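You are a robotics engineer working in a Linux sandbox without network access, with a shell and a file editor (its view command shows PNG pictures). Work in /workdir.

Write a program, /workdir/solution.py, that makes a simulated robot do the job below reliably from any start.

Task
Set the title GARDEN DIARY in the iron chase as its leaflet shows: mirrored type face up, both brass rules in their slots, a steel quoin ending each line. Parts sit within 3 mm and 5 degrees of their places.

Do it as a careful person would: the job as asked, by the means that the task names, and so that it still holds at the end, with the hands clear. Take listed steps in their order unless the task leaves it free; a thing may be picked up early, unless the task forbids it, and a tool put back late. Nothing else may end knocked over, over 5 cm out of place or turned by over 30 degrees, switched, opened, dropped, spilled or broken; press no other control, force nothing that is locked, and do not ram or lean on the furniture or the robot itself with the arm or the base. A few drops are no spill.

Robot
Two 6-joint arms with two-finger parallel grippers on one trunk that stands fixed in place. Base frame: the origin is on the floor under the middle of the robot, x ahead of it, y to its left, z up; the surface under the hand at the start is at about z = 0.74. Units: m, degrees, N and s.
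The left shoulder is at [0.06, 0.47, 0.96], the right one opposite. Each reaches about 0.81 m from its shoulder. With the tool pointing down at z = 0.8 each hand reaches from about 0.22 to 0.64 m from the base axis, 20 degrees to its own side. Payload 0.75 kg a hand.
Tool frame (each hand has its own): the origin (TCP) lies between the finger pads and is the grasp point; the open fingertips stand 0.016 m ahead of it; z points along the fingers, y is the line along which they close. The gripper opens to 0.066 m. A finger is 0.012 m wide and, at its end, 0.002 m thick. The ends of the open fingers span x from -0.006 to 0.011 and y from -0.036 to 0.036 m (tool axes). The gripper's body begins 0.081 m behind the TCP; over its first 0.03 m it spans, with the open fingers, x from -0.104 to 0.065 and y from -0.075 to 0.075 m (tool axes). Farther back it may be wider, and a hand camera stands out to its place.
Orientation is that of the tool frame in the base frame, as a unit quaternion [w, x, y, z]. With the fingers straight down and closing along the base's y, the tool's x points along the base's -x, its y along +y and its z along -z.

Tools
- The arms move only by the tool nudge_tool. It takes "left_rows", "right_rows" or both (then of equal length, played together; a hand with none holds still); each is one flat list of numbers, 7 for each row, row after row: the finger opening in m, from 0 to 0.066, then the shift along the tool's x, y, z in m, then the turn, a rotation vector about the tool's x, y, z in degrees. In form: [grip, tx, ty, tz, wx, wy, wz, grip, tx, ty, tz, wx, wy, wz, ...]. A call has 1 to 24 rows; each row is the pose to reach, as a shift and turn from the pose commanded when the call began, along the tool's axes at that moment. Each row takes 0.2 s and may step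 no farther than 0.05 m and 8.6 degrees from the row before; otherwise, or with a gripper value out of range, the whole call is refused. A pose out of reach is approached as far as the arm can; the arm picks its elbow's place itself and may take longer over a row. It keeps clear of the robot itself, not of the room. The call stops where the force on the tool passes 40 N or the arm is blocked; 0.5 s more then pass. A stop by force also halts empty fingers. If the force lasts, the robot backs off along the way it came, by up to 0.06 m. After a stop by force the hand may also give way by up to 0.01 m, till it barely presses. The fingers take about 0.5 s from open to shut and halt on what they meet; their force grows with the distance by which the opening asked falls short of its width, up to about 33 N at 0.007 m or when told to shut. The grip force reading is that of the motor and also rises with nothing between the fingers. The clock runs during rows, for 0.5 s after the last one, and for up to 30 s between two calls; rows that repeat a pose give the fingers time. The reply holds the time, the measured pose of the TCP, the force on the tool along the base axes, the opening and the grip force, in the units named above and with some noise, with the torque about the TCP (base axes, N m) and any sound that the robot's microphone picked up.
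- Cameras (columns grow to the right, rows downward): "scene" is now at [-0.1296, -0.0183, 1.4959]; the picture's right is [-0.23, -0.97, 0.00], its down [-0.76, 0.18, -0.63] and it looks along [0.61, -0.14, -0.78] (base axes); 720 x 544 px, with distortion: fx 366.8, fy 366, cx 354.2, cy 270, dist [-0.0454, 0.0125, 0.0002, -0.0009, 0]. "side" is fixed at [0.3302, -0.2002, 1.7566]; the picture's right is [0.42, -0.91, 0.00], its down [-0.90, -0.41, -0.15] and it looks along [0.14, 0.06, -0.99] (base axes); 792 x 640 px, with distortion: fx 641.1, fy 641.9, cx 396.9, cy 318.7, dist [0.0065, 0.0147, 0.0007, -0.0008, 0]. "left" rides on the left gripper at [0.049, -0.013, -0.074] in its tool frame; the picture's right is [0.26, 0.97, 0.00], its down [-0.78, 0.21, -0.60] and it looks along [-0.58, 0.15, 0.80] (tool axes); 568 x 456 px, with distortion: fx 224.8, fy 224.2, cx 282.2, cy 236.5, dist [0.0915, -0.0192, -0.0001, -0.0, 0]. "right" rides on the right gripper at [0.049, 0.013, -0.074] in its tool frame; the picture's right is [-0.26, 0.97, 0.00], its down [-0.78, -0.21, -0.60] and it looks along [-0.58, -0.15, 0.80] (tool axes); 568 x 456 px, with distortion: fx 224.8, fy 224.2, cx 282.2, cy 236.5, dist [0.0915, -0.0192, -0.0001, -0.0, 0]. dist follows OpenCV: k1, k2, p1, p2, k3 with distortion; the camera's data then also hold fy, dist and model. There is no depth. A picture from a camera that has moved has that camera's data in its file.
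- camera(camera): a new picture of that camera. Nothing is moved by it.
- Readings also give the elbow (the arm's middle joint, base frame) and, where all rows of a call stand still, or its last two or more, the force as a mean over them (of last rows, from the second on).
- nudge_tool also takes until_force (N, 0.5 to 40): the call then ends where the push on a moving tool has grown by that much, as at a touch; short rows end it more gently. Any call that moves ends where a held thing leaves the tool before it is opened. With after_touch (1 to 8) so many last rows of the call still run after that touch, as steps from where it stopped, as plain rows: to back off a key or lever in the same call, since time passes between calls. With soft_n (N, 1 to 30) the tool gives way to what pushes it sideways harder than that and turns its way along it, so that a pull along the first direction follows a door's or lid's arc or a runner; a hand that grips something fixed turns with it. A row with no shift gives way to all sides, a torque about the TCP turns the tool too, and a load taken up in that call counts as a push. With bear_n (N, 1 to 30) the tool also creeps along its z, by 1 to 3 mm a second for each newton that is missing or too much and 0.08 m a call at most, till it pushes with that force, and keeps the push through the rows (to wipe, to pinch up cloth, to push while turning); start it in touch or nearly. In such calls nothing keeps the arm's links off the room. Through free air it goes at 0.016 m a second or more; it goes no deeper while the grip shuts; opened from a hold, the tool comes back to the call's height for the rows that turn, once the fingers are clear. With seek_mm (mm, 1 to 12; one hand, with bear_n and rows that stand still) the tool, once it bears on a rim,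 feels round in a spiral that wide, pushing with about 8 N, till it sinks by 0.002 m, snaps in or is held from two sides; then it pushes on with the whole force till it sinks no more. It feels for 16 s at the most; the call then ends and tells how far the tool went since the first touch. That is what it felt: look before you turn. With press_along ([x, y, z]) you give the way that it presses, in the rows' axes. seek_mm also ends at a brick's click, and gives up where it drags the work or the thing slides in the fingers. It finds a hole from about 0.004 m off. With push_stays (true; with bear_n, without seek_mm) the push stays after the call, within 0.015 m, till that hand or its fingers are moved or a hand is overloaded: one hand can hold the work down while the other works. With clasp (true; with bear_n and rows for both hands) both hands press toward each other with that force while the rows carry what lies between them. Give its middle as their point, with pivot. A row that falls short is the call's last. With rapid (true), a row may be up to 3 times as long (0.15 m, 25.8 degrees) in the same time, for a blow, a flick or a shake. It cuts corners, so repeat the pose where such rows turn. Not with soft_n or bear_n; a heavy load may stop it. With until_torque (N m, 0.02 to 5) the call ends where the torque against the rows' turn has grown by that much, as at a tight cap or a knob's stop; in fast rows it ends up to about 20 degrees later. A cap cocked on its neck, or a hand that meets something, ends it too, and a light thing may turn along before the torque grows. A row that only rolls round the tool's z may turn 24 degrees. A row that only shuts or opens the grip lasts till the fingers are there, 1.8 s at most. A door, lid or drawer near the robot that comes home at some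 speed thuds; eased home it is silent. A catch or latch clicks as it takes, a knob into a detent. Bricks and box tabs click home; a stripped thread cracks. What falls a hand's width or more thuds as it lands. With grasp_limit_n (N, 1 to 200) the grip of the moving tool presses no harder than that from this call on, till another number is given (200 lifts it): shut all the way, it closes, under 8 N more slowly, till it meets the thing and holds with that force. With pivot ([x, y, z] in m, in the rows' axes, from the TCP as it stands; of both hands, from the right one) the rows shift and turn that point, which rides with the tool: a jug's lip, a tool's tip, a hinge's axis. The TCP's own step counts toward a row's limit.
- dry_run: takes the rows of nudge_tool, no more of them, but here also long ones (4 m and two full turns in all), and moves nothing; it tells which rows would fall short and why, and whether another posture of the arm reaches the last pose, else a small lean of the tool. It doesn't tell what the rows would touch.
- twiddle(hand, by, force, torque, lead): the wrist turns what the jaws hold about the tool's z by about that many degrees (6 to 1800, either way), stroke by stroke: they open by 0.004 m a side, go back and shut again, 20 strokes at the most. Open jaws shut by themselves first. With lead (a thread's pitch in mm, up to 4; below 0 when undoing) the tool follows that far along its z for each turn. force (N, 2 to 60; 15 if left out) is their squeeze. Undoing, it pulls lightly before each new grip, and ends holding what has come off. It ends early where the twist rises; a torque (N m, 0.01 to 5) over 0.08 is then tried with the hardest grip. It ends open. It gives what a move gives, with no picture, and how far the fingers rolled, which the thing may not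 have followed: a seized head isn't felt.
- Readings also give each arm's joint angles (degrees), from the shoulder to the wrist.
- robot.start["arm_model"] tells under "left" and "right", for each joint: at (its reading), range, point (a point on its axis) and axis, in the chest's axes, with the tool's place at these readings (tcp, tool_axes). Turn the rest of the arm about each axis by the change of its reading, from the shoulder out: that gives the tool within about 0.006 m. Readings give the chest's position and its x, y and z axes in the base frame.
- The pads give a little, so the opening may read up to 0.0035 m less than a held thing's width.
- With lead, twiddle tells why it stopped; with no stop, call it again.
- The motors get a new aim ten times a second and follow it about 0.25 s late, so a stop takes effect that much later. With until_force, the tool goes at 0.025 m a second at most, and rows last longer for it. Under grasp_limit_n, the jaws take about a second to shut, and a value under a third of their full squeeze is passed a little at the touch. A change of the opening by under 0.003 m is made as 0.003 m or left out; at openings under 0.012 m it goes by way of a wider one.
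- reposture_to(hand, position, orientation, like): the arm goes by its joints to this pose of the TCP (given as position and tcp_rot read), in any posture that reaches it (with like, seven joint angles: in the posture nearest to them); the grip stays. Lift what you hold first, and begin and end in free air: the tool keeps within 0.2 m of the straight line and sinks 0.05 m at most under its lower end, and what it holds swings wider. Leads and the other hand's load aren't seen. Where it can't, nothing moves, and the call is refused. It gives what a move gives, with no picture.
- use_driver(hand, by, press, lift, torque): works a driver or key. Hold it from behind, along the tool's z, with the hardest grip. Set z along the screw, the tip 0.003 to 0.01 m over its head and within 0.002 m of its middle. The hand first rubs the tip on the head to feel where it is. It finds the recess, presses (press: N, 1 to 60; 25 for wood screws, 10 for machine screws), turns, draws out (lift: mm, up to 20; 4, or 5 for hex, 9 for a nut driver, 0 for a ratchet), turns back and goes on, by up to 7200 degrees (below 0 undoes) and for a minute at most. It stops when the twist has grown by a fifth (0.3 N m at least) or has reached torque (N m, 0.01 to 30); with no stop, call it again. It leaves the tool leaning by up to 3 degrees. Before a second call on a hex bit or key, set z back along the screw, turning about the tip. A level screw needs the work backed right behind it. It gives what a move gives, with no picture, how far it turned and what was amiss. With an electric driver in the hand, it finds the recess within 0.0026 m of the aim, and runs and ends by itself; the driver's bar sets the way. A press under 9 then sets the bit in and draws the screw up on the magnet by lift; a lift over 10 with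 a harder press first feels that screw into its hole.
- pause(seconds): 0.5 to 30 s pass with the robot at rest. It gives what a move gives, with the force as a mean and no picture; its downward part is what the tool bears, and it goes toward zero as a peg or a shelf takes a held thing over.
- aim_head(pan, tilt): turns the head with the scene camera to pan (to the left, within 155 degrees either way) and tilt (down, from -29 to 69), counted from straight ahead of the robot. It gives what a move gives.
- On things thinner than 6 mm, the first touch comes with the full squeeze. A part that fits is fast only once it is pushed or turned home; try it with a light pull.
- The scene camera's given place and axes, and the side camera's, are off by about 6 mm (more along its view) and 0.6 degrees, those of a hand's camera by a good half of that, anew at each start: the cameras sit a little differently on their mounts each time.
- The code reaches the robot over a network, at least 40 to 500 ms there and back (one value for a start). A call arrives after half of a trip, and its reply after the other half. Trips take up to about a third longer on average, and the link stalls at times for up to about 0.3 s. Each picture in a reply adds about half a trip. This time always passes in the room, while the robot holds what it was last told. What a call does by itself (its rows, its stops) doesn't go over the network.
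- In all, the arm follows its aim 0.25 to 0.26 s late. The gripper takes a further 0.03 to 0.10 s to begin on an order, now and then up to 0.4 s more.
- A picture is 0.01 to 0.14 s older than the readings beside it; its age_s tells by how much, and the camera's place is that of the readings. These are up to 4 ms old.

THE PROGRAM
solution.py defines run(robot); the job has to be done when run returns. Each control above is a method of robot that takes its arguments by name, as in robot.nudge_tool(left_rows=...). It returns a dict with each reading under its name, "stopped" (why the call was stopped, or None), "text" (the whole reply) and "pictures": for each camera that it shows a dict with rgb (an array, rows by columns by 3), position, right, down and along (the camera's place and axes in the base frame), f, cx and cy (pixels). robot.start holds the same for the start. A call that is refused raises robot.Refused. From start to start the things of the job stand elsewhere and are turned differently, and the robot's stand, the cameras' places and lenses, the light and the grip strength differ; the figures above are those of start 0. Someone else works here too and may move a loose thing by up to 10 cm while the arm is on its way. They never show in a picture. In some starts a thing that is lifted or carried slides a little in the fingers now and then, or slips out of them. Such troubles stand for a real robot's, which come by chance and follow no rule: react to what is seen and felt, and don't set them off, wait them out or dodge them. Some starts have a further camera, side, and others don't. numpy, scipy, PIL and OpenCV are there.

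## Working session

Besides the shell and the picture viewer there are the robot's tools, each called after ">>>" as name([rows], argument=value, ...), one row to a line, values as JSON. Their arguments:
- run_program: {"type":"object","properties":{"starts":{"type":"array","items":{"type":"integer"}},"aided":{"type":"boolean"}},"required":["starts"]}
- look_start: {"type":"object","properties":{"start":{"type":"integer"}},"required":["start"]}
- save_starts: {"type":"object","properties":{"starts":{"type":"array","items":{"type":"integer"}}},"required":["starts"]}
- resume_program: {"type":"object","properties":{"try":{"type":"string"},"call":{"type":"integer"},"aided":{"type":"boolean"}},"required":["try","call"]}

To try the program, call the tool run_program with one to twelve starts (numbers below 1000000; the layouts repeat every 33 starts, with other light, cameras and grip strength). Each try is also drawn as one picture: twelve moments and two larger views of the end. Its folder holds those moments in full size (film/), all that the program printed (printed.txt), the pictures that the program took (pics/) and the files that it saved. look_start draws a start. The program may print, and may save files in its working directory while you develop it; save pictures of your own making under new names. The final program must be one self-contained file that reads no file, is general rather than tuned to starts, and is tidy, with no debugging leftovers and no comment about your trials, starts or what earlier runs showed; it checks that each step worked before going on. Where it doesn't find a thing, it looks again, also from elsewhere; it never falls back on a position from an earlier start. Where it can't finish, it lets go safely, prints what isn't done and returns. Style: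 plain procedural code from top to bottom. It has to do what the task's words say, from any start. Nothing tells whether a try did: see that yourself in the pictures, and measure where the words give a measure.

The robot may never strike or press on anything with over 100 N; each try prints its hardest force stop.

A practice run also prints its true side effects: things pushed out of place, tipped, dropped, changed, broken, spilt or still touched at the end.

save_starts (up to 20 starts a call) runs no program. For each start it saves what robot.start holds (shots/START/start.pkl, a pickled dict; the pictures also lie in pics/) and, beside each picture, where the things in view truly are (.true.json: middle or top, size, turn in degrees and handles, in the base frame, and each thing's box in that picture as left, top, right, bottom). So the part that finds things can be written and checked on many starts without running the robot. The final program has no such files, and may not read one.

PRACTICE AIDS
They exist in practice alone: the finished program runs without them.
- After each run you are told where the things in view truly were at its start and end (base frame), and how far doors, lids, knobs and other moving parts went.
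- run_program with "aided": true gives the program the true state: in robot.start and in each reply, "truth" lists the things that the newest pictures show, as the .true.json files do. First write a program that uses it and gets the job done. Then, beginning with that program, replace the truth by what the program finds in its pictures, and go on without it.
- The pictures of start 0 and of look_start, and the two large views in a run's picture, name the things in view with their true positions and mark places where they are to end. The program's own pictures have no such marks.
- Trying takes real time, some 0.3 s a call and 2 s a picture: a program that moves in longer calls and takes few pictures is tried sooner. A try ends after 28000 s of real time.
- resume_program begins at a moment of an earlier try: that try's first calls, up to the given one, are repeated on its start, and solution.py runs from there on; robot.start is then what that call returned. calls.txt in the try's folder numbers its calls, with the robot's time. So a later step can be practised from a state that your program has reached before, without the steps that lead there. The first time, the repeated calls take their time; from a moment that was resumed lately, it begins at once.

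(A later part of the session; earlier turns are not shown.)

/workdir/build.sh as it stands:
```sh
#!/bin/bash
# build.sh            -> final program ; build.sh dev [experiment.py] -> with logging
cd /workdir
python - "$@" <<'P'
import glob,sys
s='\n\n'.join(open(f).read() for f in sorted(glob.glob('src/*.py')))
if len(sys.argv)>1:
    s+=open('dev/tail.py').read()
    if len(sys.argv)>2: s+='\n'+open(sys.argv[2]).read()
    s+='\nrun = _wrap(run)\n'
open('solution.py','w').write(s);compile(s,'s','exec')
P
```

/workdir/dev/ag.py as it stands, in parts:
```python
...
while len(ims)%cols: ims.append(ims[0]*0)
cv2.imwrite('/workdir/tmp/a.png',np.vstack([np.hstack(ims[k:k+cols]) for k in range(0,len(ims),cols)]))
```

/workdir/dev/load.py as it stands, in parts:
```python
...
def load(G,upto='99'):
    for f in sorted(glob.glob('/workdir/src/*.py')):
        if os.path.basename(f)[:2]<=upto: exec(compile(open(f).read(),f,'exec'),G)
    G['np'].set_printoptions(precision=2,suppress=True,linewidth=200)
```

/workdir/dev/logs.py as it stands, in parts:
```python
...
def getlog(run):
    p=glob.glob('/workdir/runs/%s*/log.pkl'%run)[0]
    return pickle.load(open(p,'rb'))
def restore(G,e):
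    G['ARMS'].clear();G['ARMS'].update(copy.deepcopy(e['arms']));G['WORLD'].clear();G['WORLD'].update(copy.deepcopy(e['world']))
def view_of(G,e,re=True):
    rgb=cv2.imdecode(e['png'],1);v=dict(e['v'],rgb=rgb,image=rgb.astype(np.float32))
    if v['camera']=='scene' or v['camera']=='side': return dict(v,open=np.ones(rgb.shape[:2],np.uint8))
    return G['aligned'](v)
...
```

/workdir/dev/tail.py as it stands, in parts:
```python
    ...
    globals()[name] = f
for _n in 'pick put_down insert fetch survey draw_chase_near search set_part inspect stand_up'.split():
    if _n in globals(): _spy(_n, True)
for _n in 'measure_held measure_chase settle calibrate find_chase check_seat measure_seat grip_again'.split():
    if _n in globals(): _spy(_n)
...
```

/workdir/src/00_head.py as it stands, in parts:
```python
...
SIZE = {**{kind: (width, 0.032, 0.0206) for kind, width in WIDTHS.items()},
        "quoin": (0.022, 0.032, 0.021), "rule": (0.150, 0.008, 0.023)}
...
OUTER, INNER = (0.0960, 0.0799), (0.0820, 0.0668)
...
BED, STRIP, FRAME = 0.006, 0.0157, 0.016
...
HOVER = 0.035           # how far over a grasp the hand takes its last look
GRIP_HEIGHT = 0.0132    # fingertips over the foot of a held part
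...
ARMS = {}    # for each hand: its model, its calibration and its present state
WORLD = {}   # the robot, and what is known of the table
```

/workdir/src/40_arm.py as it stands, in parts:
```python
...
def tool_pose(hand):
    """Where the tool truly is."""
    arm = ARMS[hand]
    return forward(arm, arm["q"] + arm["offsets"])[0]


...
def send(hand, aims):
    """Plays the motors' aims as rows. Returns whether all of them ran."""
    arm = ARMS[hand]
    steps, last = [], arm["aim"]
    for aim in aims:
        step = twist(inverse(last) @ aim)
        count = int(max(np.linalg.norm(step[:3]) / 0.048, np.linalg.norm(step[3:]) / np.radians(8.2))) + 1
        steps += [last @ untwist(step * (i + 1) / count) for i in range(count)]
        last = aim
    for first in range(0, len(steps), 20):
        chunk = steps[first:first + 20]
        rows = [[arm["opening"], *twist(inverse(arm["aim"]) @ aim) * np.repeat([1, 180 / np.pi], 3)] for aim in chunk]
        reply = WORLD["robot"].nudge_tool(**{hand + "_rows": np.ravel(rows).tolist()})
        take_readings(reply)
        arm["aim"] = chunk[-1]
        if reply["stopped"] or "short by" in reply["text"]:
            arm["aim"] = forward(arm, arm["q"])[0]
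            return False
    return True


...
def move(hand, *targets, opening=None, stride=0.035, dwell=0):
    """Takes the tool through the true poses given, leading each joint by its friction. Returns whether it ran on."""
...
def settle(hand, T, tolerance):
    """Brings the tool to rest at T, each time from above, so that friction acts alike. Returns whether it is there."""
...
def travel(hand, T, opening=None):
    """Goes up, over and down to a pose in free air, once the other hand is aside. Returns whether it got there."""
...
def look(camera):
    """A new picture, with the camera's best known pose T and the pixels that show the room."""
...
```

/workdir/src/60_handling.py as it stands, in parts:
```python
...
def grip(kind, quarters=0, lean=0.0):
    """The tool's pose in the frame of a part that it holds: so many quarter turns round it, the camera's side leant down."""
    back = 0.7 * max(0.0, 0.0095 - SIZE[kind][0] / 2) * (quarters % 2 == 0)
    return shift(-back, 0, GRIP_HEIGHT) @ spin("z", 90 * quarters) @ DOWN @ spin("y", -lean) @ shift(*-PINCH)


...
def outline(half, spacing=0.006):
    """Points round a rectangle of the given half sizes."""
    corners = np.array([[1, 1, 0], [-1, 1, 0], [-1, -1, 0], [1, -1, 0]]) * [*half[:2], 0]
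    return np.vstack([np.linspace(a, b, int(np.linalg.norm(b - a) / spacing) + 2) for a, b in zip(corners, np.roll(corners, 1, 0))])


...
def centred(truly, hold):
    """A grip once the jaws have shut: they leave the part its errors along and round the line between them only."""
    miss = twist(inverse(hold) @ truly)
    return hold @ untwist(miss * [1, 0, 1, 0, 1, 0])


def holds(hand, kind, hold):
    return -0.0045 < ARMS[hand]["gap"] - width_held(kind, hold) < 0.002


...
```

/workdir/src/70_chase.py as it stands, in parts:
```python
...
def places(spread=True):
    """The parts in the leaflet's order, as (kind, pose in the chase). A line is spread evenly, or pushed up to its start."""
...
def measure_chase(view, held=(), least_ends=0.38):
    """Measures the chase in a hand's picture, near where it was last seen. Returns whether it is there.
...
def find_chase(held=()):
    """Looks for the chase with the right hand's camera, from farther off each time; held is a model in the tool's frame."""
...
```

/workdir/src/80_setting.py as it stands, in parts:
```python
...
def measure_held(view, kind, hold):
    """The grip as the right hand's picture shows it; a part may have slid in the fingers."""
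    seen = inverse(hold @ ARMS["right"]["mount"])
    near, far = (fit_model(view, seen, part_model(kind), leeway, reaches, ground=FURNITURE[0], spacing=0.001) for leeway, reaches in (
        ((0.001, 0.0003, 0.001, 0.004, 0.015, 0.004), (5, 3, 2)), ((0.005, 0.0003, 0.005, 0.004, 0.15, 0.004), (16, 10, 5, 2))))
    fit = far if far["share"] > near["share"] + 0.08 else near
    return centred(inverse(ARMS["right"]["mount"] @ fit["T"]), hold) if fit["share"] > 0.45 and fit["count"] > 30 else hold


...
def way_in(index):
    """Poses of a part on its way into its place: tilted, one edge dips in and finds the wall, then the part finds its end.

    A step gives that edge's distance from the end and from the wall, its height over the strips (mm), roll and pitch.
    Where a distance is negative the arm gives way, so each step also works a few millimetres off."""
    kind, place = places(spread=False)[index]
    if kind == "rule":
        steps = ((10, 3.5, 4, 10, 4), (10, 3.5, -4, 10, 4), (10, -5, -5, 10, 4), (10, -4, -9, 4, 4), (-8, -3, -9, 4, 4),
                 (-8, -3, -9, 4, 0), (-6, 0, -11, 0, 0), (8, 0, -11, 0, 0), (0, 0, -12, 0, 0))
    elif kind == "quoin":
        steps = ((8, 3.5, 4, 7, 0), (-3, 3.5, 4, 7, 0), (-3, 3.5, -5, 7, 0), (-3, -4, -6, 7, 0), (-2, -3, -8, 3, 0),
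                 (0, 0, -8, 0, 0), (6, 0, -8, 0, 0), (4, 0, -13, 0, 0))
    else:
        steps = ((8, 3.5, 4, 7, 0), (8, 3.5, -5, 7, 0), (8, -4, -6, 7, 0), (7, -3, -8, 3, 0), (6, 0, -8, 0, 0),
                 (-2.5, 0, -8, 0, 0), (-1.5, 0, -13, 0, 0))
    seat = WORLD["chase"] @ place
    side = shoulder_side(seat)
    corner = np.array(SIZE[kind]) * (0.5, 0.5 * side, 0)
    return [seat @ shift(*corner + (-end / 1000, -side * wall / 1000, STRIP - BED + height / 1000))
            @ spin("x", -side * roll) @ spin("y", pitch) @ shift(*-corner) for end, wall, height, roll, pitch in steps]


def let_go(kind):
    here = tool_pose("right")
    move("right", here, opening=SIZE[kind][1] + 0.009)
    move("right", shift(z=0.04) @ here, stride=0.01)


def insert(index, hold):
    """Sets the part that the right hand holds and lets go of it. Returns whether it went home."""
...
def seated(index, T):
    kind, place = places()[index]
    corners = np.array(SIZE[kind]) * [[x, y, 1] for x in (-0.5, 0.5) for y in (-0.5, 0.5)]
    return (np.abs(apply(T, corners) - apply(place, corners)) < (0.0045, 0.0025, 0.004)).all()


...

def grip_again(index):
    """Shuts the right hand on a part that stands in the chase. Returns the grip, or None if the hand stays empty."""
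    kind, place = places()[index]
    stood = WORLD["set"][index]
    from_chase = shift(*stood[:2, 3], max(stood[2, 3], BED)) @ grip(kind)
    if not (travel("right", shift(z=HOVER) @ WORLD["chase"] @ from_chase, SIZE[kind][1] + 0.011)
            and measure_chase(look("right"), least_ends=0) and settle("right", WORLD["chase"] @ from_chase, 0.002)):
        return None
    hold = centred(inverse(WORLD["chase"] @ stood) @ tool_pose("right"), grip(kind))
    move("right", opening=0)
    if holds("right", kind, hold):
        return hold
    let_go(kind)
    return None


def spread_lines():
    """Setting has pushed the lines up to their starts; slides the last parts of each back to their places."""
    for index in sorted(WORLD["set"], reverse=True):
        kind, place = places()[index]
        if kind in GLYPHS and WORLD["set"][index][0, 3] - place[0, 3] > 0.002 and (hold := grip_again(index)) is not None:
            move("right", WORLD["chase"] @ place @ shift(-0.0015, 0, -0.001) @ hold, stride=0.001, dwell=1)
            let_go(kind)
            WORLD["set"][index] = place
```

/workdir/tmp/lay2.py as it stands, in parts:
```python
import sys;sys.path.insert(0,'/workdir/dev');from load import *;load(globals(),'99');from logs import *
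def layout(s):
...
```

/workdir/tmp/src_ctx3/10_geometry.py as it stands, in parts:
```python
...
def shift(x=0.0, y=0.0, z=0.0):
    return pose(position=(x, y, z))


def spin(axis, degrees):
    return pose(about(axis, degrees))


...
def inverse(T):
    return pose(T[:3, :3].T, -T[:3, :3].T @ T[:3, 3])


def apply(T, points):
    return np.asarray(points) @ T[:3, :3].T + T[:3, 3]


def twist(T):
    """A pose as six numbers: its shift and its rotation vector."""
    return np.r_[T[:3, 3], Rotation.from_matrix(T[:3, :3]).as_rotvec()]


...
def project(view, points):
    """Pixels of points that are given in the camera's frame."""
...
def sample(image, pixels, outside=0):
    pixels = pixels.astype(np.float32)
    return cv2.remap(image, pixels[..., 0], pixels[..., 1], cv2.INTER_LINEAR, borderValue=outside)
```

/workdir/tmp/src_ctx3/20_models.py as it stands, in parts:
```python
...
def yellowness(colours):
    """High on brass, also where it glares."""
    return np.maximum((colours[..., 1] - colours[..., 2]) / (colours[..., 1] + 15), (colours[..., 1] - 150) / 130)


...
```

```bash
cd /workdir && python - <<'E'
exec(open('/dev/stdin').read()) if False else None
def cut(p,a,b,new):
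    s=open(p).read();i=s.index(a);j=s.index(b,i) if b else len(s);open(p,'w').write(s[:i]+new+s[j:])
cut('src/80_setting.py','def grip_again','def spread_lines','''def grip_again(index):
    """Shuts the right hand on a part that stands in the chase. Returns the grip, or None if the hand stays empty."""
    kind, stood = places()[index][0], WORLD["set"][index]
    from_chase = shift(*stood[:2, 3], max(stood[2, 3], BED)) @ grip(kind)
    for _ in range(3):
        if not travel("right", shift(z=HOVER) @ WORLD["chase"] @ from_chase, SIZE[kind][1] + 0.011):
            continue
        if not measure_chase(look("right"), least_ends=0):
            find_chase()
        elif settle("right", WORLD["chase"] @ from_chase, 0.002):
            hold = centred(inverse(WORLD["chase"] @ stood) @ tool_pose("right"), grip(kind))
            move("right", opening=0)
            if holds("right", kind, hold):
                return hold
            let_go(kind)
    return None


''')
E
cat > dev/edit.py <<'E'
def sub(p,a,b):
    p='/workdir/src/'+p+'.py' if '/' not in p else p
    s=open(p).read();assert s.count(a)==1,(p,a,s.count(a));open(p,'w').write(s.replace(a,b))
def cut(p,a,b,new):
    p='/workdir/src/'+p+'.py' if '/' not in p else p
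    s=open(p).read();i=s.index(a);j=s.index(b,i) if b else len(s);open(p,'w').write(s[:i]+new+s[j:])
E
./build.sh dev
```

```text
(no output)
```

>>> run_program(starts=[165,183])

```text
start 165: the program ran to its end; ended at 1079 s after 564 calls; force stops 0; side effects: none; picture: runs/023_start165/film.png
truly, at the start (base frame, m): iron chase middle [0.527, -0.156, 0.748], turned -9.0 degrees; letter g type middle [0.528, 0.063, 0.756], turned -98.0 degrees; letter a type middle [0.437, -0.343, 0.756], turned -110.0 degrees; letter r type middle [0.592, 0.005, 0.756], turned -100.0 degrees; letter d type middle [0.49, -0.412, 0.756], turned -98.0 degrees; letter e type middle [0.463, 0.121, 0.756], turned -90.0 degrees; letter n type middle [0.358, -0.38, 0.756], turned -105.0 degrees; leaf ornament middle [0.345, -0.432, 0.756], turned -110.0 degrees; letter d type middle [0.456, 0.014, 0.756], turned -94.0 degrees; letter i type middle [0.503, -0.36, 0.756], turned -100.0 degrees; letter a type middle [0.531, 0.117, 0.756], turned -92.0 degrees; letter r type middle [0.411, -0.448, 0.756], turned -106.0 degrees; letter y type middle [0.46, 0.067, 0.756], turned -94.0 degrees; leaf ornament middle [0.424, -0.396, 0.756], turned -106.0 degrees; brass rule middle [0.42, -0.502, 0.756], turned -14.0 degrees; steel quoin middle [0.524, 0.009, 0.755], turned -98.0 degrees
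truly, at the end (base frame, m): iron chase middle [0.432, -0.191, 0.748], turned -12.0 degrees; letter g type middle [0.506, -0.179, 0.758], turned -12.0 degrees; letter a type middle [0.48, -0.173, 0.758], turned -12.0 degrees; letter r type middle [0.415, -0.215, 0.758], turned -12.0 degrees; letter d type middle [0.435, -0.164, 0.758], turned -12.0 degrees; letter e type middle [0.413, -0.159, 0.758], turned -12.0 degrees; letter n type middle [0.391, -0.155, 0.758], turned -12.0 degrees; leaf ornament middle [0.498, -0.233, 0.758], turned -12.0 degrees; letter d type middle [0.478, -0.229, 0.758], turned -12.0 degrees; letter i type middle [0.459, -0.225, 0.758], turned -12.0 degrees; letter a type middle [0.439, -0.22, 0.758], turned -12.0 degrees; letter r type middle [0.457, -0.168, 0.758], turned -12.0 degrees; letter y type middle [0.394, -0.211, 0.758], turned -12.0 degrees; leaf ornament middle [0.375, -0.207, 0.758], turned -12.0 degrees; brass rule middle [0.444, -0.13, 0.758], turned -12.0 degrees; steel quoin middle [0.356, -0.203, 0.757], turned 168.0 degrees
DEV not seated [] [0.8, 1.4, 1.6, 2.2, 2.7, 3.2, 1.1, 1.5, 2.4, 2.3, 2.3, 3.1, 3.7, -0.5, -0.2, 1.3, 1.3]
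DEV not seated [] [0.5, 1.7, -0.0, -1.1, -0.9]
calls 564 pics 118 real 788 cpu 56

start 183: the program ran to its end; ended at 1069 s after 530 calls; force stops 0; side effects: none; picture: runs/023_start183/film.png
truly, at the start (base frame, m): iron chase middle [0.507, -0.101, 0.748], turned 9.0 degrees; letter g type middle [0.579, 0.118, 0.756], turned -100.0 degrees; letter a type middle [0.445, -0.262, 0.756], turned -93.0 degrees; letter r type middle [0.642, 0.058, 0.756], turned -102.0 degrees; letter d type middle [0.516, -0.312, 0.756], turned -81.0 degrees; letter e type middle [0.517, 0.178, 0.756], turned -91.0 degrees; letter n type middle [0.38, -0.319, 0.756], turned -88.0 degrees; leaf ornament middle [0.383, -0.373, 0.756], turned -93.0 degrees; letter d type middle [0.507, 0.07, 0.756], turned -95.0 degrees; letter i type middle [0.513, -0.258, 0.756], turned -83.0 degrees; letter a type middle [0.584, 0.172, 0.756], turned -94.0 degrees; letter r type middle [0.451, -0.369, 0.756], turned -89.0 degrees; letter y type middle [0.512, 0.124, 0.756], turned -95.0 degrees; leaf ornament middle [0.448, -0.315, 0.756], turned -89.0 degrees; brass rule middle [0.476, -0.418, 0.756], turned 3.0 degrees; steel quoin middle [0.575, 0.064, 0.755], turned -99.0 degrees
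truly, at the end (base frame, m): iron chase middle [0.361, -0.115, 0.748], turned 8.0 degrees; letter g type middle [0.426, -0.078, 0.758], turned 8.0 degrees; letter a type middle [0.401, -0.081, 0.758], turned 8.0 degrees; letter r type middle [0.354, -0.143, 0.758], turned 9.0 degrees; letter d type middle [0.356, -0.088, 0.758], turned 8.0 degrees; letter e type middle [0.334, -0.091, 0.758], turned 7.0 degrees; letter n type middle [0.312, -0.094, 0.758], turned 8.0 degrees; leaf ornament middle [0.438, -0.131, 0.758], turned 8.0 degrees; letter d type middle [0.418, -0.134, 0.758], turned 8.0 degrees; letter i type middle [0.397, -0.137, 0.758], turned 8.0 degrees; letter a type middle [0.377, -0.14, 0.758], turned 8.0 degrees; letter r type middle [0.377, -0.085, 0.758], turned 8.0 degrees; letter y type middle [0.333, -0.146, 0.758], turned 8.0 degrees; leaf ornament middle [0.314, -0.149, 0.758], turned 8.0 degrees; brass rule middle [0.353, -0.053, 0.758], turned -172.0 degrees; steel quoin middle [0.295, -0.152, 0.757], turned -172.0 degrees
DEV not seated [] [1.1, 1.4, 1.3, 1.9, 2.7, 3.1, 1.2, 1.6, 2.6, 2.0, 2.4, 3.0, 3.3, 0.6, -0.2, 2.0, 0.5]
DEV not seated [] [1.6, 0.5, 0.7, 0.1, -1.4]
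calls 530 pics 118 real 764 cpu 57
```

```bash
cd /workdir && export OPENBLAS_NUM_THREADS=1; cat > dev/sum.py <<'E'
# sum.py RUN... : one-line-per-event summary of anything that was not nominal
import sys;sys.path.insert(0,'/workdir/dev');from load import *;load(globals(),'99');from logs import *
np.set_printoptions(precision=1)
def tw(T): return twist(T)*np.repeat([1000,180/np.pi],3)
for r in sorted(x for a in sys.argv[1:] for x in glob.glob('/workdir/runs/%s*'%a)):
    r=os.path.basename(r);L=getlog(r)['log'];out=[];idx=None;tries=0;views=0
    for e in L:
        k,n=e['k'],e['n']
        if k=='call' and e['r'].get('stopped'): out.append('%d STOP(%s)'%(n,e['r']['stopped'].split(': ')[1][:22]))
        if k=='call' and 'short by' in e['text']: out.append('%d short'%n)
        if k=='view': views+=1
        if k=='in' and e['name']=='search': v0=views
        if k=='in' and e['name']=='insert': idx=e['a'][0];tries=0
        if k=='move' and e['kw'].get('stride')==0.002: tries+=1
        if k!='out': continue
        nm=e['name']
        if nm=='insert' and (tries!=1 or not e['r']): out.append('%d ins%d x%d %s'%(n,idx,tries,e['r']))
        if nm=='search' and views>v0: out.append('%d search %s %dv'%(n,e['a'][0],views-v0))
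        if nm=='pick' and e['r'] is None: out.append('%d nopick %s'%(n,e['a'][0]['part']['kind']))
        if nm=='settle' and not e['r']: out.append('%d unsettled'%n)
        if nm=='measure_seat' and (e['r'] is None or not seated(e['a'][1],e['r'])): out.append('%d seat%d %s'%(n,e['a'][1],None if e['r'] is None else tw(inverse(places()[e['a'][1]][1])@e['r'])))
        if nm=='find_chase': out.append('%d fc(%.0f,%.0f)'%(n,*e['chase'][:2,3]*1000))
        if nm=='stand_up': out.append('%d stand_up'%n)
    print(r,'; '.join(out))
E
python dev/sum.py 023
cat > dev/endv.py <<'E'
# endv.py RUN... : rectified chase from the last slant views (rules 13, 14) of each run
import sys;sys.path.insert(0,'/workdir/dev');from load import *;load(globals(),'99');from logs import *
ims=[]
for r in sorted(x for a in sys.argv[1:] for x in glob.glob('/workdir/runs/%s*'%a)):
    r=os.path.basename(r);L=getlog(r)['log'];last={};v=None
    for e in L:
        if e['k']=='view': v=e
        if e['k']=='out' and e['name']=='measure_seat': last[e['a'][1]]=(v,e['chase'])
    for i in (13,14):
        if i not in last: ims.append(np.zeros((300,375,3),np.uint8));continue
        e,C=last[i];im=cv2.imdecode(e['png'],1)[:,:,::-1]
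        P=project(e['v'],apply(inverse(e['v']['T'])@C,outline(OUTER)+[0,0,0.02]));x0,y0=np.clip(P.min(0)-8,0,None).astype(int);x1,y1=(P.max(0)+8).astype(int)
        c=im[y0:y1,x0:x1];f=min(375/c.shape[1],300/c.shape[0]);c=cv2.resize(c,None,fx=f,fy=f,interpolation=cv2.INTER_CUBIC)[:300,:375]
        o=np.zeros((300,375,3),np.uint8);o[:c.shape[0],:c.shape[1]]=c;cv2.putText(o,'%s r%d'%(r[9:],i),(5,20),0,.6,(0,255,0),2);ims.append(o)
while len(ims)%4: ims.append(ims[0]*0)
cv2.imwrite('/workdir/tmp/a.png',np.vstack([np.hstack(ims[k:k+4]) for k in range(0,len(ims),4)]))
E
python dev/endv.py 023
```

```text
023_start165 38 fc(537,-152); 52 fc(442,-187); 178 fc(442,-187); 189 nopick D; 352 seat13 [-2.7  0.3  2.  -0.1  5.2  0. ]; 354 seat13 [-4.6  0.9 -1.1  0.   5.5 -0. ]; 356 seat13 [-4.3  0.7  4.6  0.1  3.  -0. ]; 368 unsettled; 411 seat14 [-0.1  0.2 -2.8 -0.  -1.   0.1]
023_start183 38 fc(512,-97); 49 short; 54 fc(366,-112); 257 search R 9v; 350 unsettled
```

View /workdir/tmp/a.png

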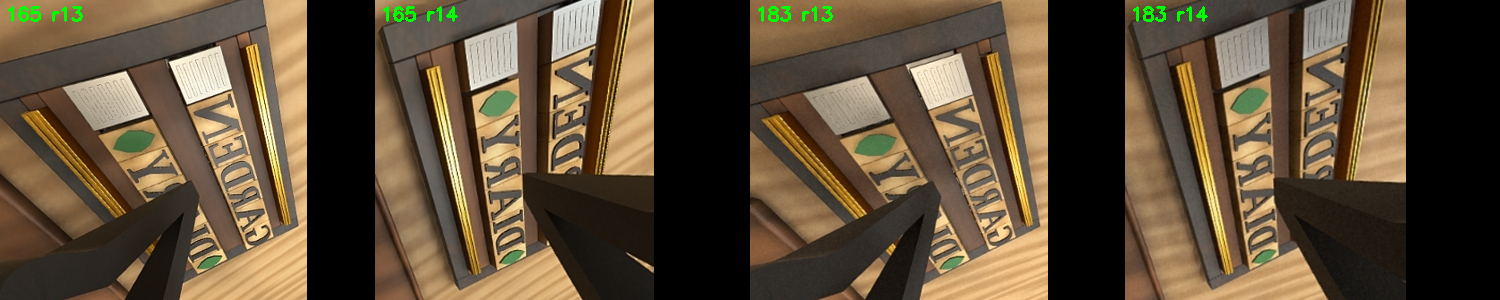

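```bash
cd /workdir && export OPENBLAS_NUM_THREADS=1; python tmp/in1.py 023_start165 023_start183; python dev/tr.py 023_start165 338 376 mf | cut -c1-140; python dev/tr.py 023_start165 174 192 f | cut -c1-140 | grep -v "fit [A-Zl]"; python dev/tr.py 023_start183 44 54 m | cut -c1-140
```

```text
023_start165
   348 13 reached [ 0.1 -0.1 -0.7 -0.2  0.1 -0. ] entry err [-1.1 -0.  -0.2] side -1.0
   377 13 reached [ 2.6 -1.  -0.4  0.2  0.1 -0.2] entry err [-0.7  0.3  0.6] side -1.0
   407 14 reached [ 0.2 -0.6 -1.5  0.1 -0.2  0.1] entry err [-1.3  1.  -1.8] side -1.0
   426 15 reached [ 2.2  0.6 -1.   0.1 -0.4  0.2] entry err [-0.9  1.1 -1. ] side -1.0
   457 16 reached [ 0.4  0.5 -1.9  0.2 -0.1  0.1] entry err [0.3 1.8 0.1] side -1.0
   types mean [ 2.6 -0.  -1.  -0.2 -0.1  0.1  0.1  0.  -0.2] 
         sd   [0.8 0.2 0.2 0.1 0.2 0.1 0.8 0.8 0.5]
023_start183
   358 13 reached [-0.9 -0.1 -2.2 -0.3  0.  -0.1] entry err [-0.1 -0.2 -0.3] side -1.0
   386 14 reached [ 3.1 -0.1 -0.1  0.3 -0.4 -0. ] entry err [-0.1 -1.2 -0. ] side -1.0
   401 15 reached [ 1.9 -0.1 -1.   0.2 -0.5 -0. ] entry err [-0.3  0.2  1.1] side -1.0
   429 16 reached [ 0.1  0.  -2.  -0.  -0.2  0.4] entry err [-0.2 -0.2 -1.1] side -1.0
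   types mean [ 2.2 -0.1 -0.9 -0.2 -0.   0.   0.4 -0.3  0.1] 
         sd   [0.7 0.2 0.4 0.2 0.2 0.2 0.6 0.8 0.6]
338   mv r 7 [ 435 -499  757] err [ 1.1  0.8 -0.2] [ 0.1 -0.3 -0.4] gap 25.7
338 < settle True
339   mv r 0 [ 436 -498  757] err [0. 0. 0.] [0. 0. 0.] gap 7.5
339 < pick (4.8,0.0,28.6|0.0 ln179.7)
339 < fetch (4.8,0.0,28.6|0.0 ln179.7)
339 > insert 13 (4.8,0.0,28.6|0.0 ln179.7)
340   mv r 5 [ 422 -118  799] err [-4.   1.3 -5.1] [-0.6  0.5  0.4] gap 7.5
341 VIEW right
    fit 150x8 0.62 106 [ 0.4  0.3 -0.7 -0.2 -0.2  0.3]
    fit 150x8 0.84 151 [ 8.9 -0.8 -7.6 -0.3 -1.2  0.5]
341 < held [ 8.9  0.  -7.6  0.  -1.2  0. ]
    fit chase 0.65 186 [-0.1 -0.1 -0.3  0.4  0.3  0. ]
341 < chase True (442.4,-185.5,740.5|-11.3 ln0.5)
342   mv r 7 [ 439 -123  787] err [ 3.1 -3.8 -0.1] [ 0.1 -0.3 -0.4] gap 7.5
343   mv r 7 [ 439 -123  787] err [-3.   2.2 -0.1] [-0.1  0.1  0.7] gap 7.5
344   mv r 7 [ 439 -123  787] err [ 2.1 -1.2  0.1] [-0.1 -0.1 -0.2] gap 7.5
345   mv r 7 [ 439 -123  787] err [-1.1  0.2 -0.2] [0.1 0.1 0. ] gap 7.5
345 < settle True
348   mv r 8 [ 447 -123  765] err [ 0.1 -0.1  1.6] [-0.2  0.1 -0. ] gap 7.5
349   mv r 1 [ 447 -123  767] err [ 0.5 -0.3 -0.1] [-0.1 -0.1  0.1] gap 17.6
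350   mv r 1 [ 447 -123  807] err [1.  0.4 0.6] [ 0.2  0.  -0.2] gap 17.6
350 < insert True
351   mv r 5 [ 419 -153  833] err [0.3 0.5 2.4] [ 0.3 -0.1 -0.2] gap 65.6
352 VIEW right
    fit chase 0.67 320 [-0.2  0.5  0.2  0.3  0.1  0.1]
352 < chase True (442.4,-184.9,740.6|-11.2 ln0.3)
    fit 150x8 0.70 139 [-2.7  0.3  2.  -0.1  5.2  0. ]
352 < measure_seat (-2.7,62.8,8.0|0.0 ln5.2)
353   mv r 5 [ 441 -141  838] err [0.2 0.4 0.5] [-0.1  0.2 -0.2] gap 65.6
354 VIEW right
    fit chase 0.67 313 [ 0.2 -0.9  0.2  0.1  0.  -0.1]
354 < chase True (442.4,-185.9,740.8|-11.2 ln0.1)
    fit 150x8 0.96 238 [-1.6  0.6 -3.3  0.1  0.3 -0. ]
354 < measure_seat (-4.6,63.4,4.9|-0.0 ln5.5)
355   mv r 5 [ 449 -104  838] err [0.7 1.7 0.5] [ 0.  -0.   0.2] gap 65.6
356 VIEW right
    fit chase 0.83 377 [-0.7 -1.6 -0.4 -0.  -0.4  0. ]
356 < chase True (441.4,-187.3,740.4|-11.2 ln0.4)
    fit 150x8 0.83 137 [-0.2 -0.2  5.8  0.  -2.5 -0. ]
356 < measure_seat (-4.3,63.2,10.6|-0.0 ln3.0)
356 < check_seat False
357   mv r 5 [ 449 -124  799] err [ 2.3 -3.3 -0.8] [ 0.2 -0.3 -0.2] gap 19.6
358 VIEW right
    fit chase 0.87 161 [ 0.3  1.2  0.4  0.1 -0.  -0.1]
358 < chase True (441.9,-186.2,740.8|-11.3 ln0.1)
359   mv r 7 [ 450 -123  765] err [-3.3  2.1  0.6] [0.1 0.1 0.4] gap 19.6
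360   mv r 7 [ 450 -123  765] err [ 0.7 -2.1 -1. ] [-0.4 -0.3 -0.4] gap 19.6
361   mv r 7 [ 450 -123  765] err [0.4 0.5 0.3] [0.2 0.1 0. ] gap 19.6
361 < settle True
362   mv r 0 [ 451 -124  764] err [0. 0. 0.] [0. 0. 0.] gap 7.5
362 < grip_again (2.8,0.0,29.2|0.0 ln177.1)
362 > insert 13 (2.8,0.0,29.2|0.0 ln177.1)
363   mv r 5 [ 421 -118  799] err [-0.6  0.8 -2.7] [-0.3  0.2  0.4] gap 7.5
364 VIEW right
    fit 150x8 0.74 128 [ 0.   0.2 -1.9 -0.3  0.2  0.3]
    fit 150x8 0.73 127 [ 2.2 -0.  -4.3 -0.1  1.7  0. ]
364 < held [ 0.   0.  -1.9  0.   0.2  0. ]
    fit chase 0.62 164 [ 0.7  0.8 -0.3  0.3  0.2  0.1]
364 < chase True (442.7,-185.6,740.5|-11.2 ln0.3)
365   mv r 7 [ 446 -123  781] err [ 1.3 -2.8  0.1] [-0.   0.2 -0.5] gap 7.5
366   mv r 7 [ 446 -123  781] err [-2.3  1.4 -0.4] [-0.1  0.1  0.3] gap 7.5
367   mv r 7 [ 446 -123  781] err [ 0.1 -3.1 -2. ] [-0.3  0.2 -0.5] gap 7.5
368   mv r 7 [ 446 -123  781] err [-2.   2.4  0.4] [0.2 0.1 0.2] gap 7.5
368 < settle False
369   mv r 5 [ 421 -118  801] err [-0.6  2.4  0.7] [ 0.  -0.2  0.2] gap 7.5
370 VIEW right
    fit 150x8 0.85 147 [-0.3  0.  -1.6 -0.2  0.4  0.1]
    fit 150x8 0.80 140 [ 0.7 -0.1 -3.5 -0.  -0.2  0.1]
370 < held [-0.3  0.  -1.6  0.   0.4  0. ]
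    fit chase 0.61 175 [-0.4  0.1 -0.1  0.3  0.2 -0. ]
370 < chase True (442.3,-185.5,740.4|-11.3 ln0.3)
371   mv r 7 [ 446 -123  783] err [ 3.  -3.8  0.8] [ 0.  -0.1 -0.4] gap 7.5
372   mv r 7 [ 446 -123  783] err [-2.3  2.5  1.1] [0.1 0.1 0.6] gap 7.5
373   mv r 7 [ 446 -123  783] err [ 1.9 -1.4 -0.9] [-0.2 -0.  -0.3] gap 7.5
374   mv r 7 [ 446 -123  783] err [-0.6  0.4  0.6] [ 0.1 -0.1  0.2] gap 7.5
374 < settle True
174 < pick (2.1,0.0,30.1|0.0 ln179.8)
174 < fetch (2.1,0.0,30.1|0.0 ln179.8)
174 > insert 6 (2.1,0.0,30.1|0.0 ln179.8)
176 VIEW right
176 < held [ 0.3  0.   0.1  0.  -0.   0. ]
    fit chase 0.70 178 [ 0.2 -0.6  1.1  0.1  0.3 -0.1]
176 < chase False (442.4,-185.9,740.5|-11.4 ln0.1)
178 VIEW right
    fit chase 0.91 411 [ 0.  -1.1  0.7 -0.2  0.2 -0. ]
178 < chase True (442.2,-187.0,741.2|-11.4 ln0.3)
    fit chase 0.91 410 [ 0.  -0.   0.  -0.2  0.2  0. ]
178 < chase True (442.2,-187.0,741.2|-11.4 ln0.3)
178 < find_chase None
180 VIEW right
180 < held [ 0.   0.   0.   0.  -0.2  0. ]
    fit chase 0.71 176 [-0.3  0.6  0.2  0.1  0.4 -0.1]
180 < chase True (442.0,-186.3,741.4|-11.5 ln0.4)
181 < settle True
185 < insert True
186 VIEW right
    fit chase 0.74 209 [ 0.6 -0.2 -0.3 -0.1  0.2  0.1]
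186 < chase True (442.5,-186.6,741.1|-11.4 ln0.2)
186 < measure_seat (73.8,-27.2,4.7|-0.1 ln0.7)
186 < check_seat True
186 < set_part True
186 > set_part 7
186 > fetch D
186 > search D 1
186 < search None
186 > pick left D(465.4,19.3,744.0|-93.2 ln0.0) ln10
189 VIEW left
    fit 22x32 1.00 70 [ 2.6  2.2  1.8 -0.3  0.1  0.3]
    fit 22x32 0.38 21 [-3.   0.   0.2  0.  -0.   2.7]
189 < pick None
189 > search D 1
189 < search None
189 > search D 1
189 < search None
189 > pick left D(490.1,38.6,744.0|-92.8 ln0.0) ln10
191 VIEW left
44   mv r 1 [359 -86 740] err [ 29.3 -14.    6.5] [ 0.7 -2.  -0.3] gap 14.4
45   mv r 1 [323 -79 740] err [ 37.  -18.2   6.3] [ 0.5 -2.1 -1.5] gap 14.4
46   mv r 1 [291 -76 740] err [ 37.3 -16.6   6.2] [ 0.4 -1.8 -2. ] gap 14.4
47   mv r 1 [265 -78 740] err [ 33.9 -13.3   5.8] [ 0.6 -1.6 -1.8] gap 14.4
48   mv r 1 [244 -83 740] err [ 32.4 -10.8   5.5] [ 0.7 -1.7 -1.7] gap 14.4
49   mv r 1 [246 -86 741] err [30.5 -8.3  5.2] [ 0.8 -1.7 -1.6] gap 14.1
50   mv r 1 [276 -94 746] err [-0.3  0.1 -0. ] [-0.1  0.1 -0.1] gap 14.1
51   mv r 0 [270 -92 746] err [0. 0. 0.] [0. 0. 0.] gap 25.3
52   mv r 5 [394 -91 871] err [-22.2  10.6   2. ] [0.3 1.  1. ] gap 24.0
53   mv r 5 [394 -91 871] err [-2.2 -0.4  1. ] [-0.1  0.1  0.1] gap 24.0
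54 VIEW right
54 < chase True (365.6,-111.5,740.4|8.6 ln0.1)
54 < chase True (365.6,-111.5,740.4|8.6 ln0.1)
54 < find_chase None
54 < draw_chase_near None
54 > set_part 0
54 > fetch G
54 > search G 1
54 < search None
54 > pick left G(585.3,125.7,744.0|-99.1 ln0.0) ln20
```

```bash
cd /workdir && export OPENBLAS_NUM_THREADS=1; python - <<'E'
import sys;sys.path.insert(0,'/workdir/dev');from logs import *
L=getlog('023_start165');V={e['n']:e for e in L['log'] if e['k']=='view'}
ims=[cv2.imdecode(V[n]['png'],1)[:,:,::-1] for n in (341,364,354)]
cv2.imwrite('tmp/a.png',np.hstack([cv2.resize(im[:330,150:420],None,fx=2,fy=2,interpolation=cv2.INTER_CUBIC) for im in ims]))
E
```

```text
(no output)
```

View /workdir/tmp/a.png

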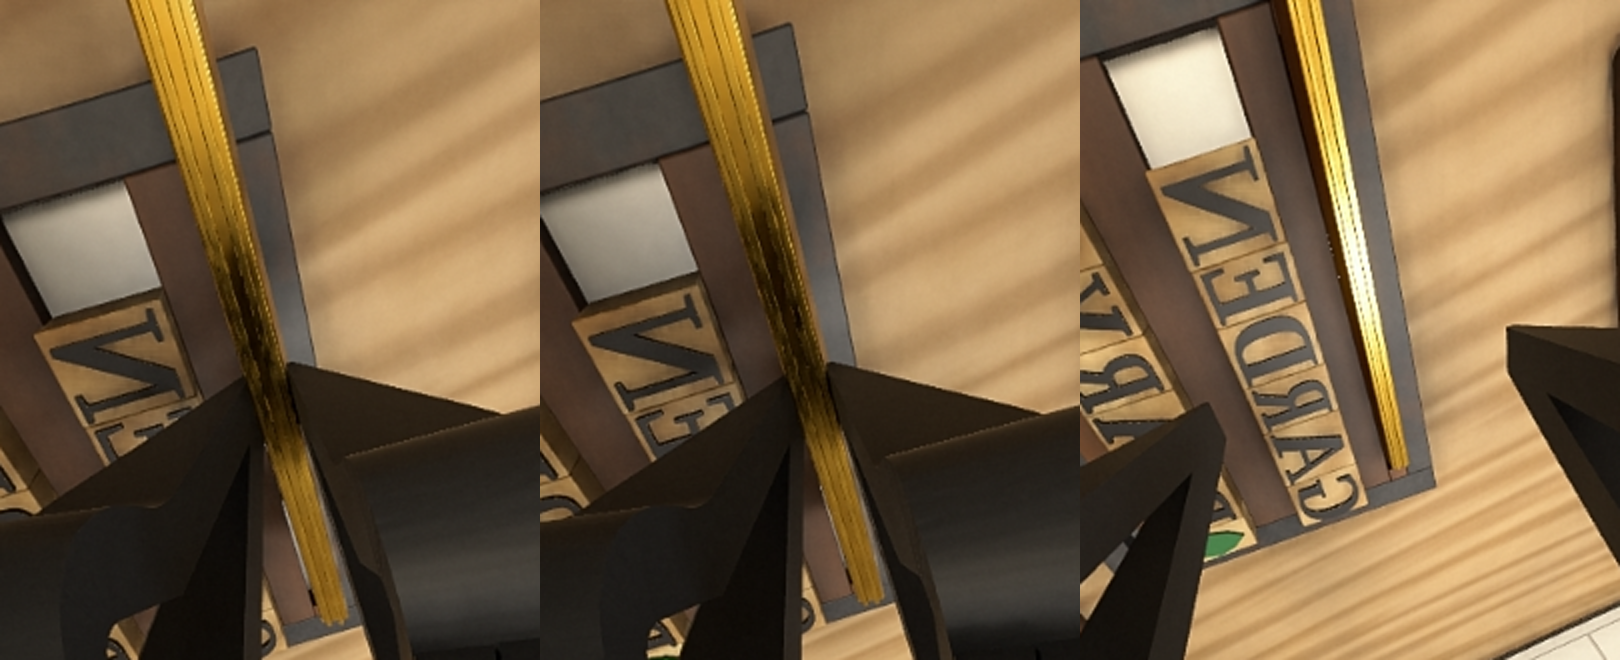

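```bash
cd /workdir && cat > tmp/hr1.py <<'E'
import sys;sys.path.insert(0,'/workdir/dev');from load import *;load(globals(),'99');from logs import *
out=[]
for r in sorted(glob.glob('runs/019*')+glob.glob('runs/02[0-9]_*')):
    try: L=getlog(os.path.basename(r))['log']
    except Exception: continue
    v=None;first=False
    for e in L:
        if e['k']=='view': v=e
        if e['k']=='in' and e['name']=='insert': first=True
        if e['k']=='out' and e['name']=='measure_held':
            out.append(dict(run=os.path.basename(r),e=v,kind=e['a'][1],hold=e['a'][2],res=e['r'],first=first));first=False
pickle.dump(out,open('tmp/held.pkl','wb'))
np.set_printoptions(precision=1)
def tw(T): return twist(T)*np.repeat([1000,180/np.pi],3)
import collections
print(collections.Counter(o['kind'] for o in out))
for o in out:
    d=tw(o['hold']@inverse(o['res']))
    if o['first'] and (o['kind']=='rule' or np.abs(d[:3]).max()>2 or abs(d[4])>2): print(o['run'],o['e']['n'],o['kind'],d[[0,2,4]])
E
export OPENBLAS_NUM_THREADS=1; python tmp/hr1.py
```

```text
Counter({'quoin': 173, 'rule': 110, 'leaf': 96, 'N': 89, 'Y': 82, 'R': 78, 'E': 60, 'D': 58, 'A': 47, 'I': 13, 'G': 12})
019_start9 322 rule [-0.   1.7 -0. ]
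019_start9 359 rule [-0.   1.3  0.9]
019_start9 408 quoin [-1.2  2.5  0.8]
020_start100 791 A [ 0.6  2.3 -0.5]
020_start100 885 R [ 0.1  2.2 -0.8]
020_start100 1087 Y [ 0.2  2.  -0.6]
020_start100 1381 rule [ 0.  -2.1 -0.7]
020_start100 1641 quoin [ 1.4  2.6 -2.7]
020_start100 1725 quoin [ 1.4  3.5 -4.4]
020_start100 1852 quoin [ 3.4  1.8 -8.3]
020_start100 1936 quoin [ 3.2  2.1 -7.5]
020_start100 1978 quoin [ 1.4  2.4 -2.3]
020_start101 120 A [ 0.4  2.  -0.6]
020_start101 388 rule [-0.  -3.9 -1.6]
020_start101 419 rule [-0.   0.1  0.6]
020_start103 1171 rule [-0.  -3.1 -1.1]
020_start103 1202 rule [-0.  -3.1 -1. ]
020_start103 1234 rule [-0.6 -9.  -0.3]
020_start103 1266 rule [-0.  -3.1 -1. ]
020_start103 1297 rule [-0.  -2.1 -0.8]
020_start103 1328 rule [-1.1 -7.3 -1.2]
020_start103 1359 rule [-0.  -1.9 -0.8]
020_start103 1391 rule [-0.1 -3.6 -1.4]
020_start103 1423 rule [-0.  -2.3 -1.1]
020_start103 1455 rule [-0.  -3.9 -1.6]
020_start103 1713 quoin [ 0.7  2.3 -1. ]
020_start104 368 rule [-0.   0.3 -1.5]
020_start104 400 rule [0.  1.3 0.2]
020_start104 441 quoin [-0.4  2.2 -1. ]
020_start99 831 rule [ 0.4 -6.   0.7]
020_start99 865 rule [ 0.2 -4.5  1.4]
020_start99 899 rule [ 0.  -1.7 -0.2]
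020_start99 934 rule [ 0.  -1.7 -0.3]
020_start99 968 rule [ 0.4 -5.5  1. ]
020_start99 1002 rule [-0.  -2.2 -0.9]
020_start99 1036 rule [-0.  -2.2 -0.9]
021_start134 440 leaf [-0.3 -2.7  0.9]
021_start134 456 rule [ 0.  -1.4  0. ]
021_start134 491 rule [-0.  -0.9  0.3]
021_start140 237 A [ 0.1  2.2 -0.4]
021_start140 334 rule [-0.5  3.4 -8.8]
021_start140 366 rule [-0.   1.9  0.5]
021_start164 83 G [ 0.1  2.4 -0.3]
021_start164 382 rule [ 0.9 -1.9 -1.2]
021_start164 422 rule [ 0.9 -1.1 -0.7]
023_start165 341 rule [ 8.9 -7.6 -1.2]
023_start165 364 rule [ 0.  -1.9  0.2]
023_start165 400 rule [ 0.6 -2.4 -2.1]
023_start183 193 D [-0.2  2.3 -0.8]
023_start183 346 rule [ 0.  -1.3 -0.1]
023_start183 382 rule [-0.   0.9  0.6]
```

```bash
cd /workdir && cat > tmp/hr2.py <<'E'
import sys;sys.path.insert(0,'/workdir/dev');from load import *;load(globals(),'99');from logs import *
O=[o for o in pickle.load(open('tmp/held.pkl','rb')) if o['kind']=='rule' and o['first']]
def rule_swing(view, hold):
    pad = shift(z=GRIP_HEIGHT + 0.003)
    holds = [pad @ spin("y", angle) @ inverse(pad) @ hold for angle in np.arange(-20, 20.1, 0.25)]
    end = [[SIZE["rule"][0] / 2, y, SIZE["rule"][2]-0.001] for y in (-0.002, 0, 0.002)]
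    pixels = np.array([project(view, apply(inverse(h @ ARMS["right"]["mount"]), end)) for h in holds])
    prof=yellowness(sample(view['image'],pixels)).mean(1)
    sl=-gaussian_filter1d(prof,3,order=1)
    return np.arange(-20,20.1,.25),prof,sl,pixels
ims=[]
for o in O:
    restore(globals(),o['e']);v=view_of(globals(),o['e'])
    a,p,sl,px=rule_swing(v,o['hold'])
    i=np.argmax(np.abs(sl));print(o['run'][4:],o['e']['n'],a[i],'%.3f'%sl[i],end=' | ')
    c=px[80,1].astype(int);im=v['rgb'][c[1]-40:c[1]+30,c[0]-22:c[0]+22,::-1];im=cv2.resize(im,None,fx=3,fy=3,interpolation=cv2.INTER_CUBIC)
    for k,col in ((80,(0,255,0)),(i,(255,0,0))): cv2.circle(im,tuple(((px[k,1]-c+[22,40]+.5)*3).astype(int).tolist()),2,col,-1)
    cv2.putText(im,o['run'][9:]+' %d'%o['e']['n'],(2,12),0,.45,(0,255,0),1);ims.append(im)
while len(ims)%10: ims.append(ims[0]*0)
cv2.imwrite('tmp/a.png',np.vstack([np.hstack(ims[k:k+10]) for k in range(0,len(ims),10)]))
E
export OPENBLAS_NUM_THREADS=1; python tmp/hr2.py
```

```text
start9 322 2.25 -0.005 | start9 359 2.25 -0.006 | start100 1381 2.5 0.037 | start101 388 -2.25 0.027 | start101 419 2.25 0.021 | start103 1171 18.0 -0.006 | start103 1202 -10.0 0.004 | start103 1234 15.5 -0.007 | start103 1266 15.5 -0.007 | start103 1297 -17.5 0.008 | start103 1328 -10.75 0.006 | start103 1359 13.0 -0.006 | start103 1391 14.0 -0.006 | start103 1423 18.25 -0.006 | start103 1455 15.5 -0.007 | start104 368 9.5 -0.002 | start104 400 9.25 -0.002 | start99 831 1.5 0.042 | start99 865 2.0 0.035 | start99 899 2.25 0.029 | start99 934 1.75 0.027 | start99 968 14.25 0.026 | start99 1002 2.0 0.039 | start99 1036 1.5 0.037 | start134 456 -1.5 0.021 | start134 491 1.5 0.025 | start140 334 8.5 -0.007 | start140 366 8.5 -0.007 | start164 382 14.0 -0.026 | start164 422 1.25 0.026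 | start165 341 0.75 0.043 | start165 364 -2.75 0.039 | start165 400 1.5 0.027 | start183 346 2.5 0.028 | start183 382 2.0 0.028 | 
```

View /workdir/tmp/a.png

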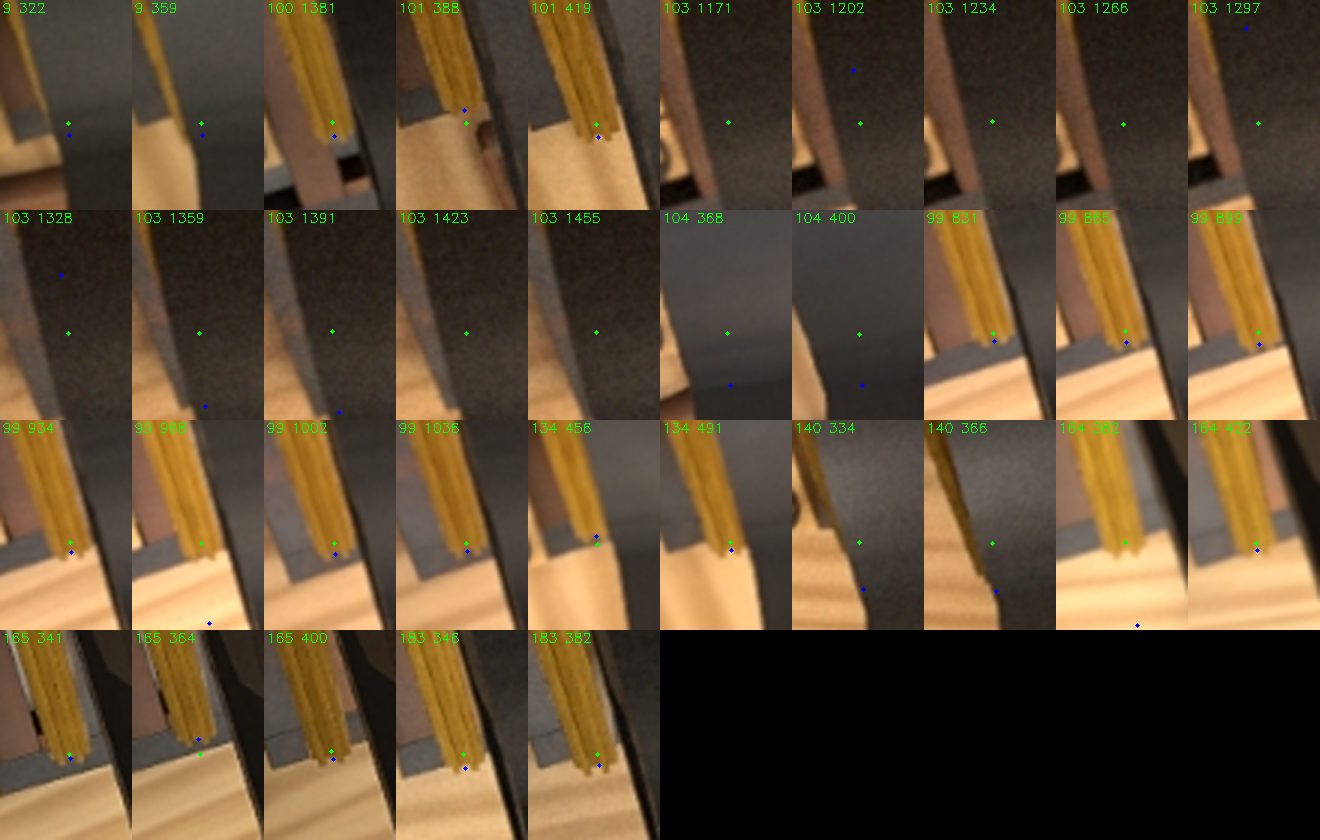

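```bash
cd /workdir && export OPENBLAS_NUM_THREADS=1; python - <<'E'
import sys;sys.path.insert(0,'/workdir/dev');from edit import *
sub('80_setting','''    """The grip as the right hand's picture shows it; a part may have slid in the fingers."""
''','''    """The grip as the right hand's picture shows it; a part may have slid in the fingers.

    A rule shows too little of itself from there. It is pressed level in its slot instead."""
    if kind == "rule":
        return hold
''')
sub('80_setting','''(-8, -3, -9, 4, 4),
                 (-8, -3, -9, 4, 0), (-6, 0, -11, 0, 0), (8, 0, -11, 0, 0), (0, 0, -12, 0, 0))''','''(-10, -3, -9, 4, 4),
                 (-10, -3, -10, 4, 0), (-10, 0, -14, 0, 0), (11, 0, -14, 0, 0), (-9, 0, -14, 0, 0), (1, 0, -12, 0, 0))''')
sub('80_setting','''    return (np.abs(apply(T, corners) - apply(place, corners)) < (0.0045, 0.0025, 0.004)).all()''','''    off = apply(T, corners) - apply(place, corners)
    return bool((np.abs(off[:, :2]) < (0.005, 0.0025)).all() and off[:, 2].max() < 0.004 and np.ptp(off[:, 2]) < 0.006)''')
sub('80_setting','place[0, 3] > 0.002 and','place[0, 3] > 0.0025 and')
E
python - <<'E'
import sys;sys.path.insert(0,'/workdir/dev');from logs import *
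L=getlog('016_start9');V={e['n']:e for e in L['log'] if e['k']=='view'};print(list(V))
E
```

```text
[317, 322, 332, 335, 341, 343, 346, 348, 350, 352, 354, 356, 358, 361, 364, 366, 369, 372, 374, 376, 378, 380, 382, 386, 390, 392, 396, 398, 400, 403, 405, 407, 409, 411, 413, 415, 417, 419, 421, 423, 425, 427, 429, 432, 435, 439, 441, 443, 447, 450, 453, 455, 458, 465, 468, 472, 474, 477, 479, 483, 485, 489, 493, 495, 497, 499, 501, 503, 506, 508, 510, 513, 516, 519, 521, 523, 526, 528, 530, 532]
```

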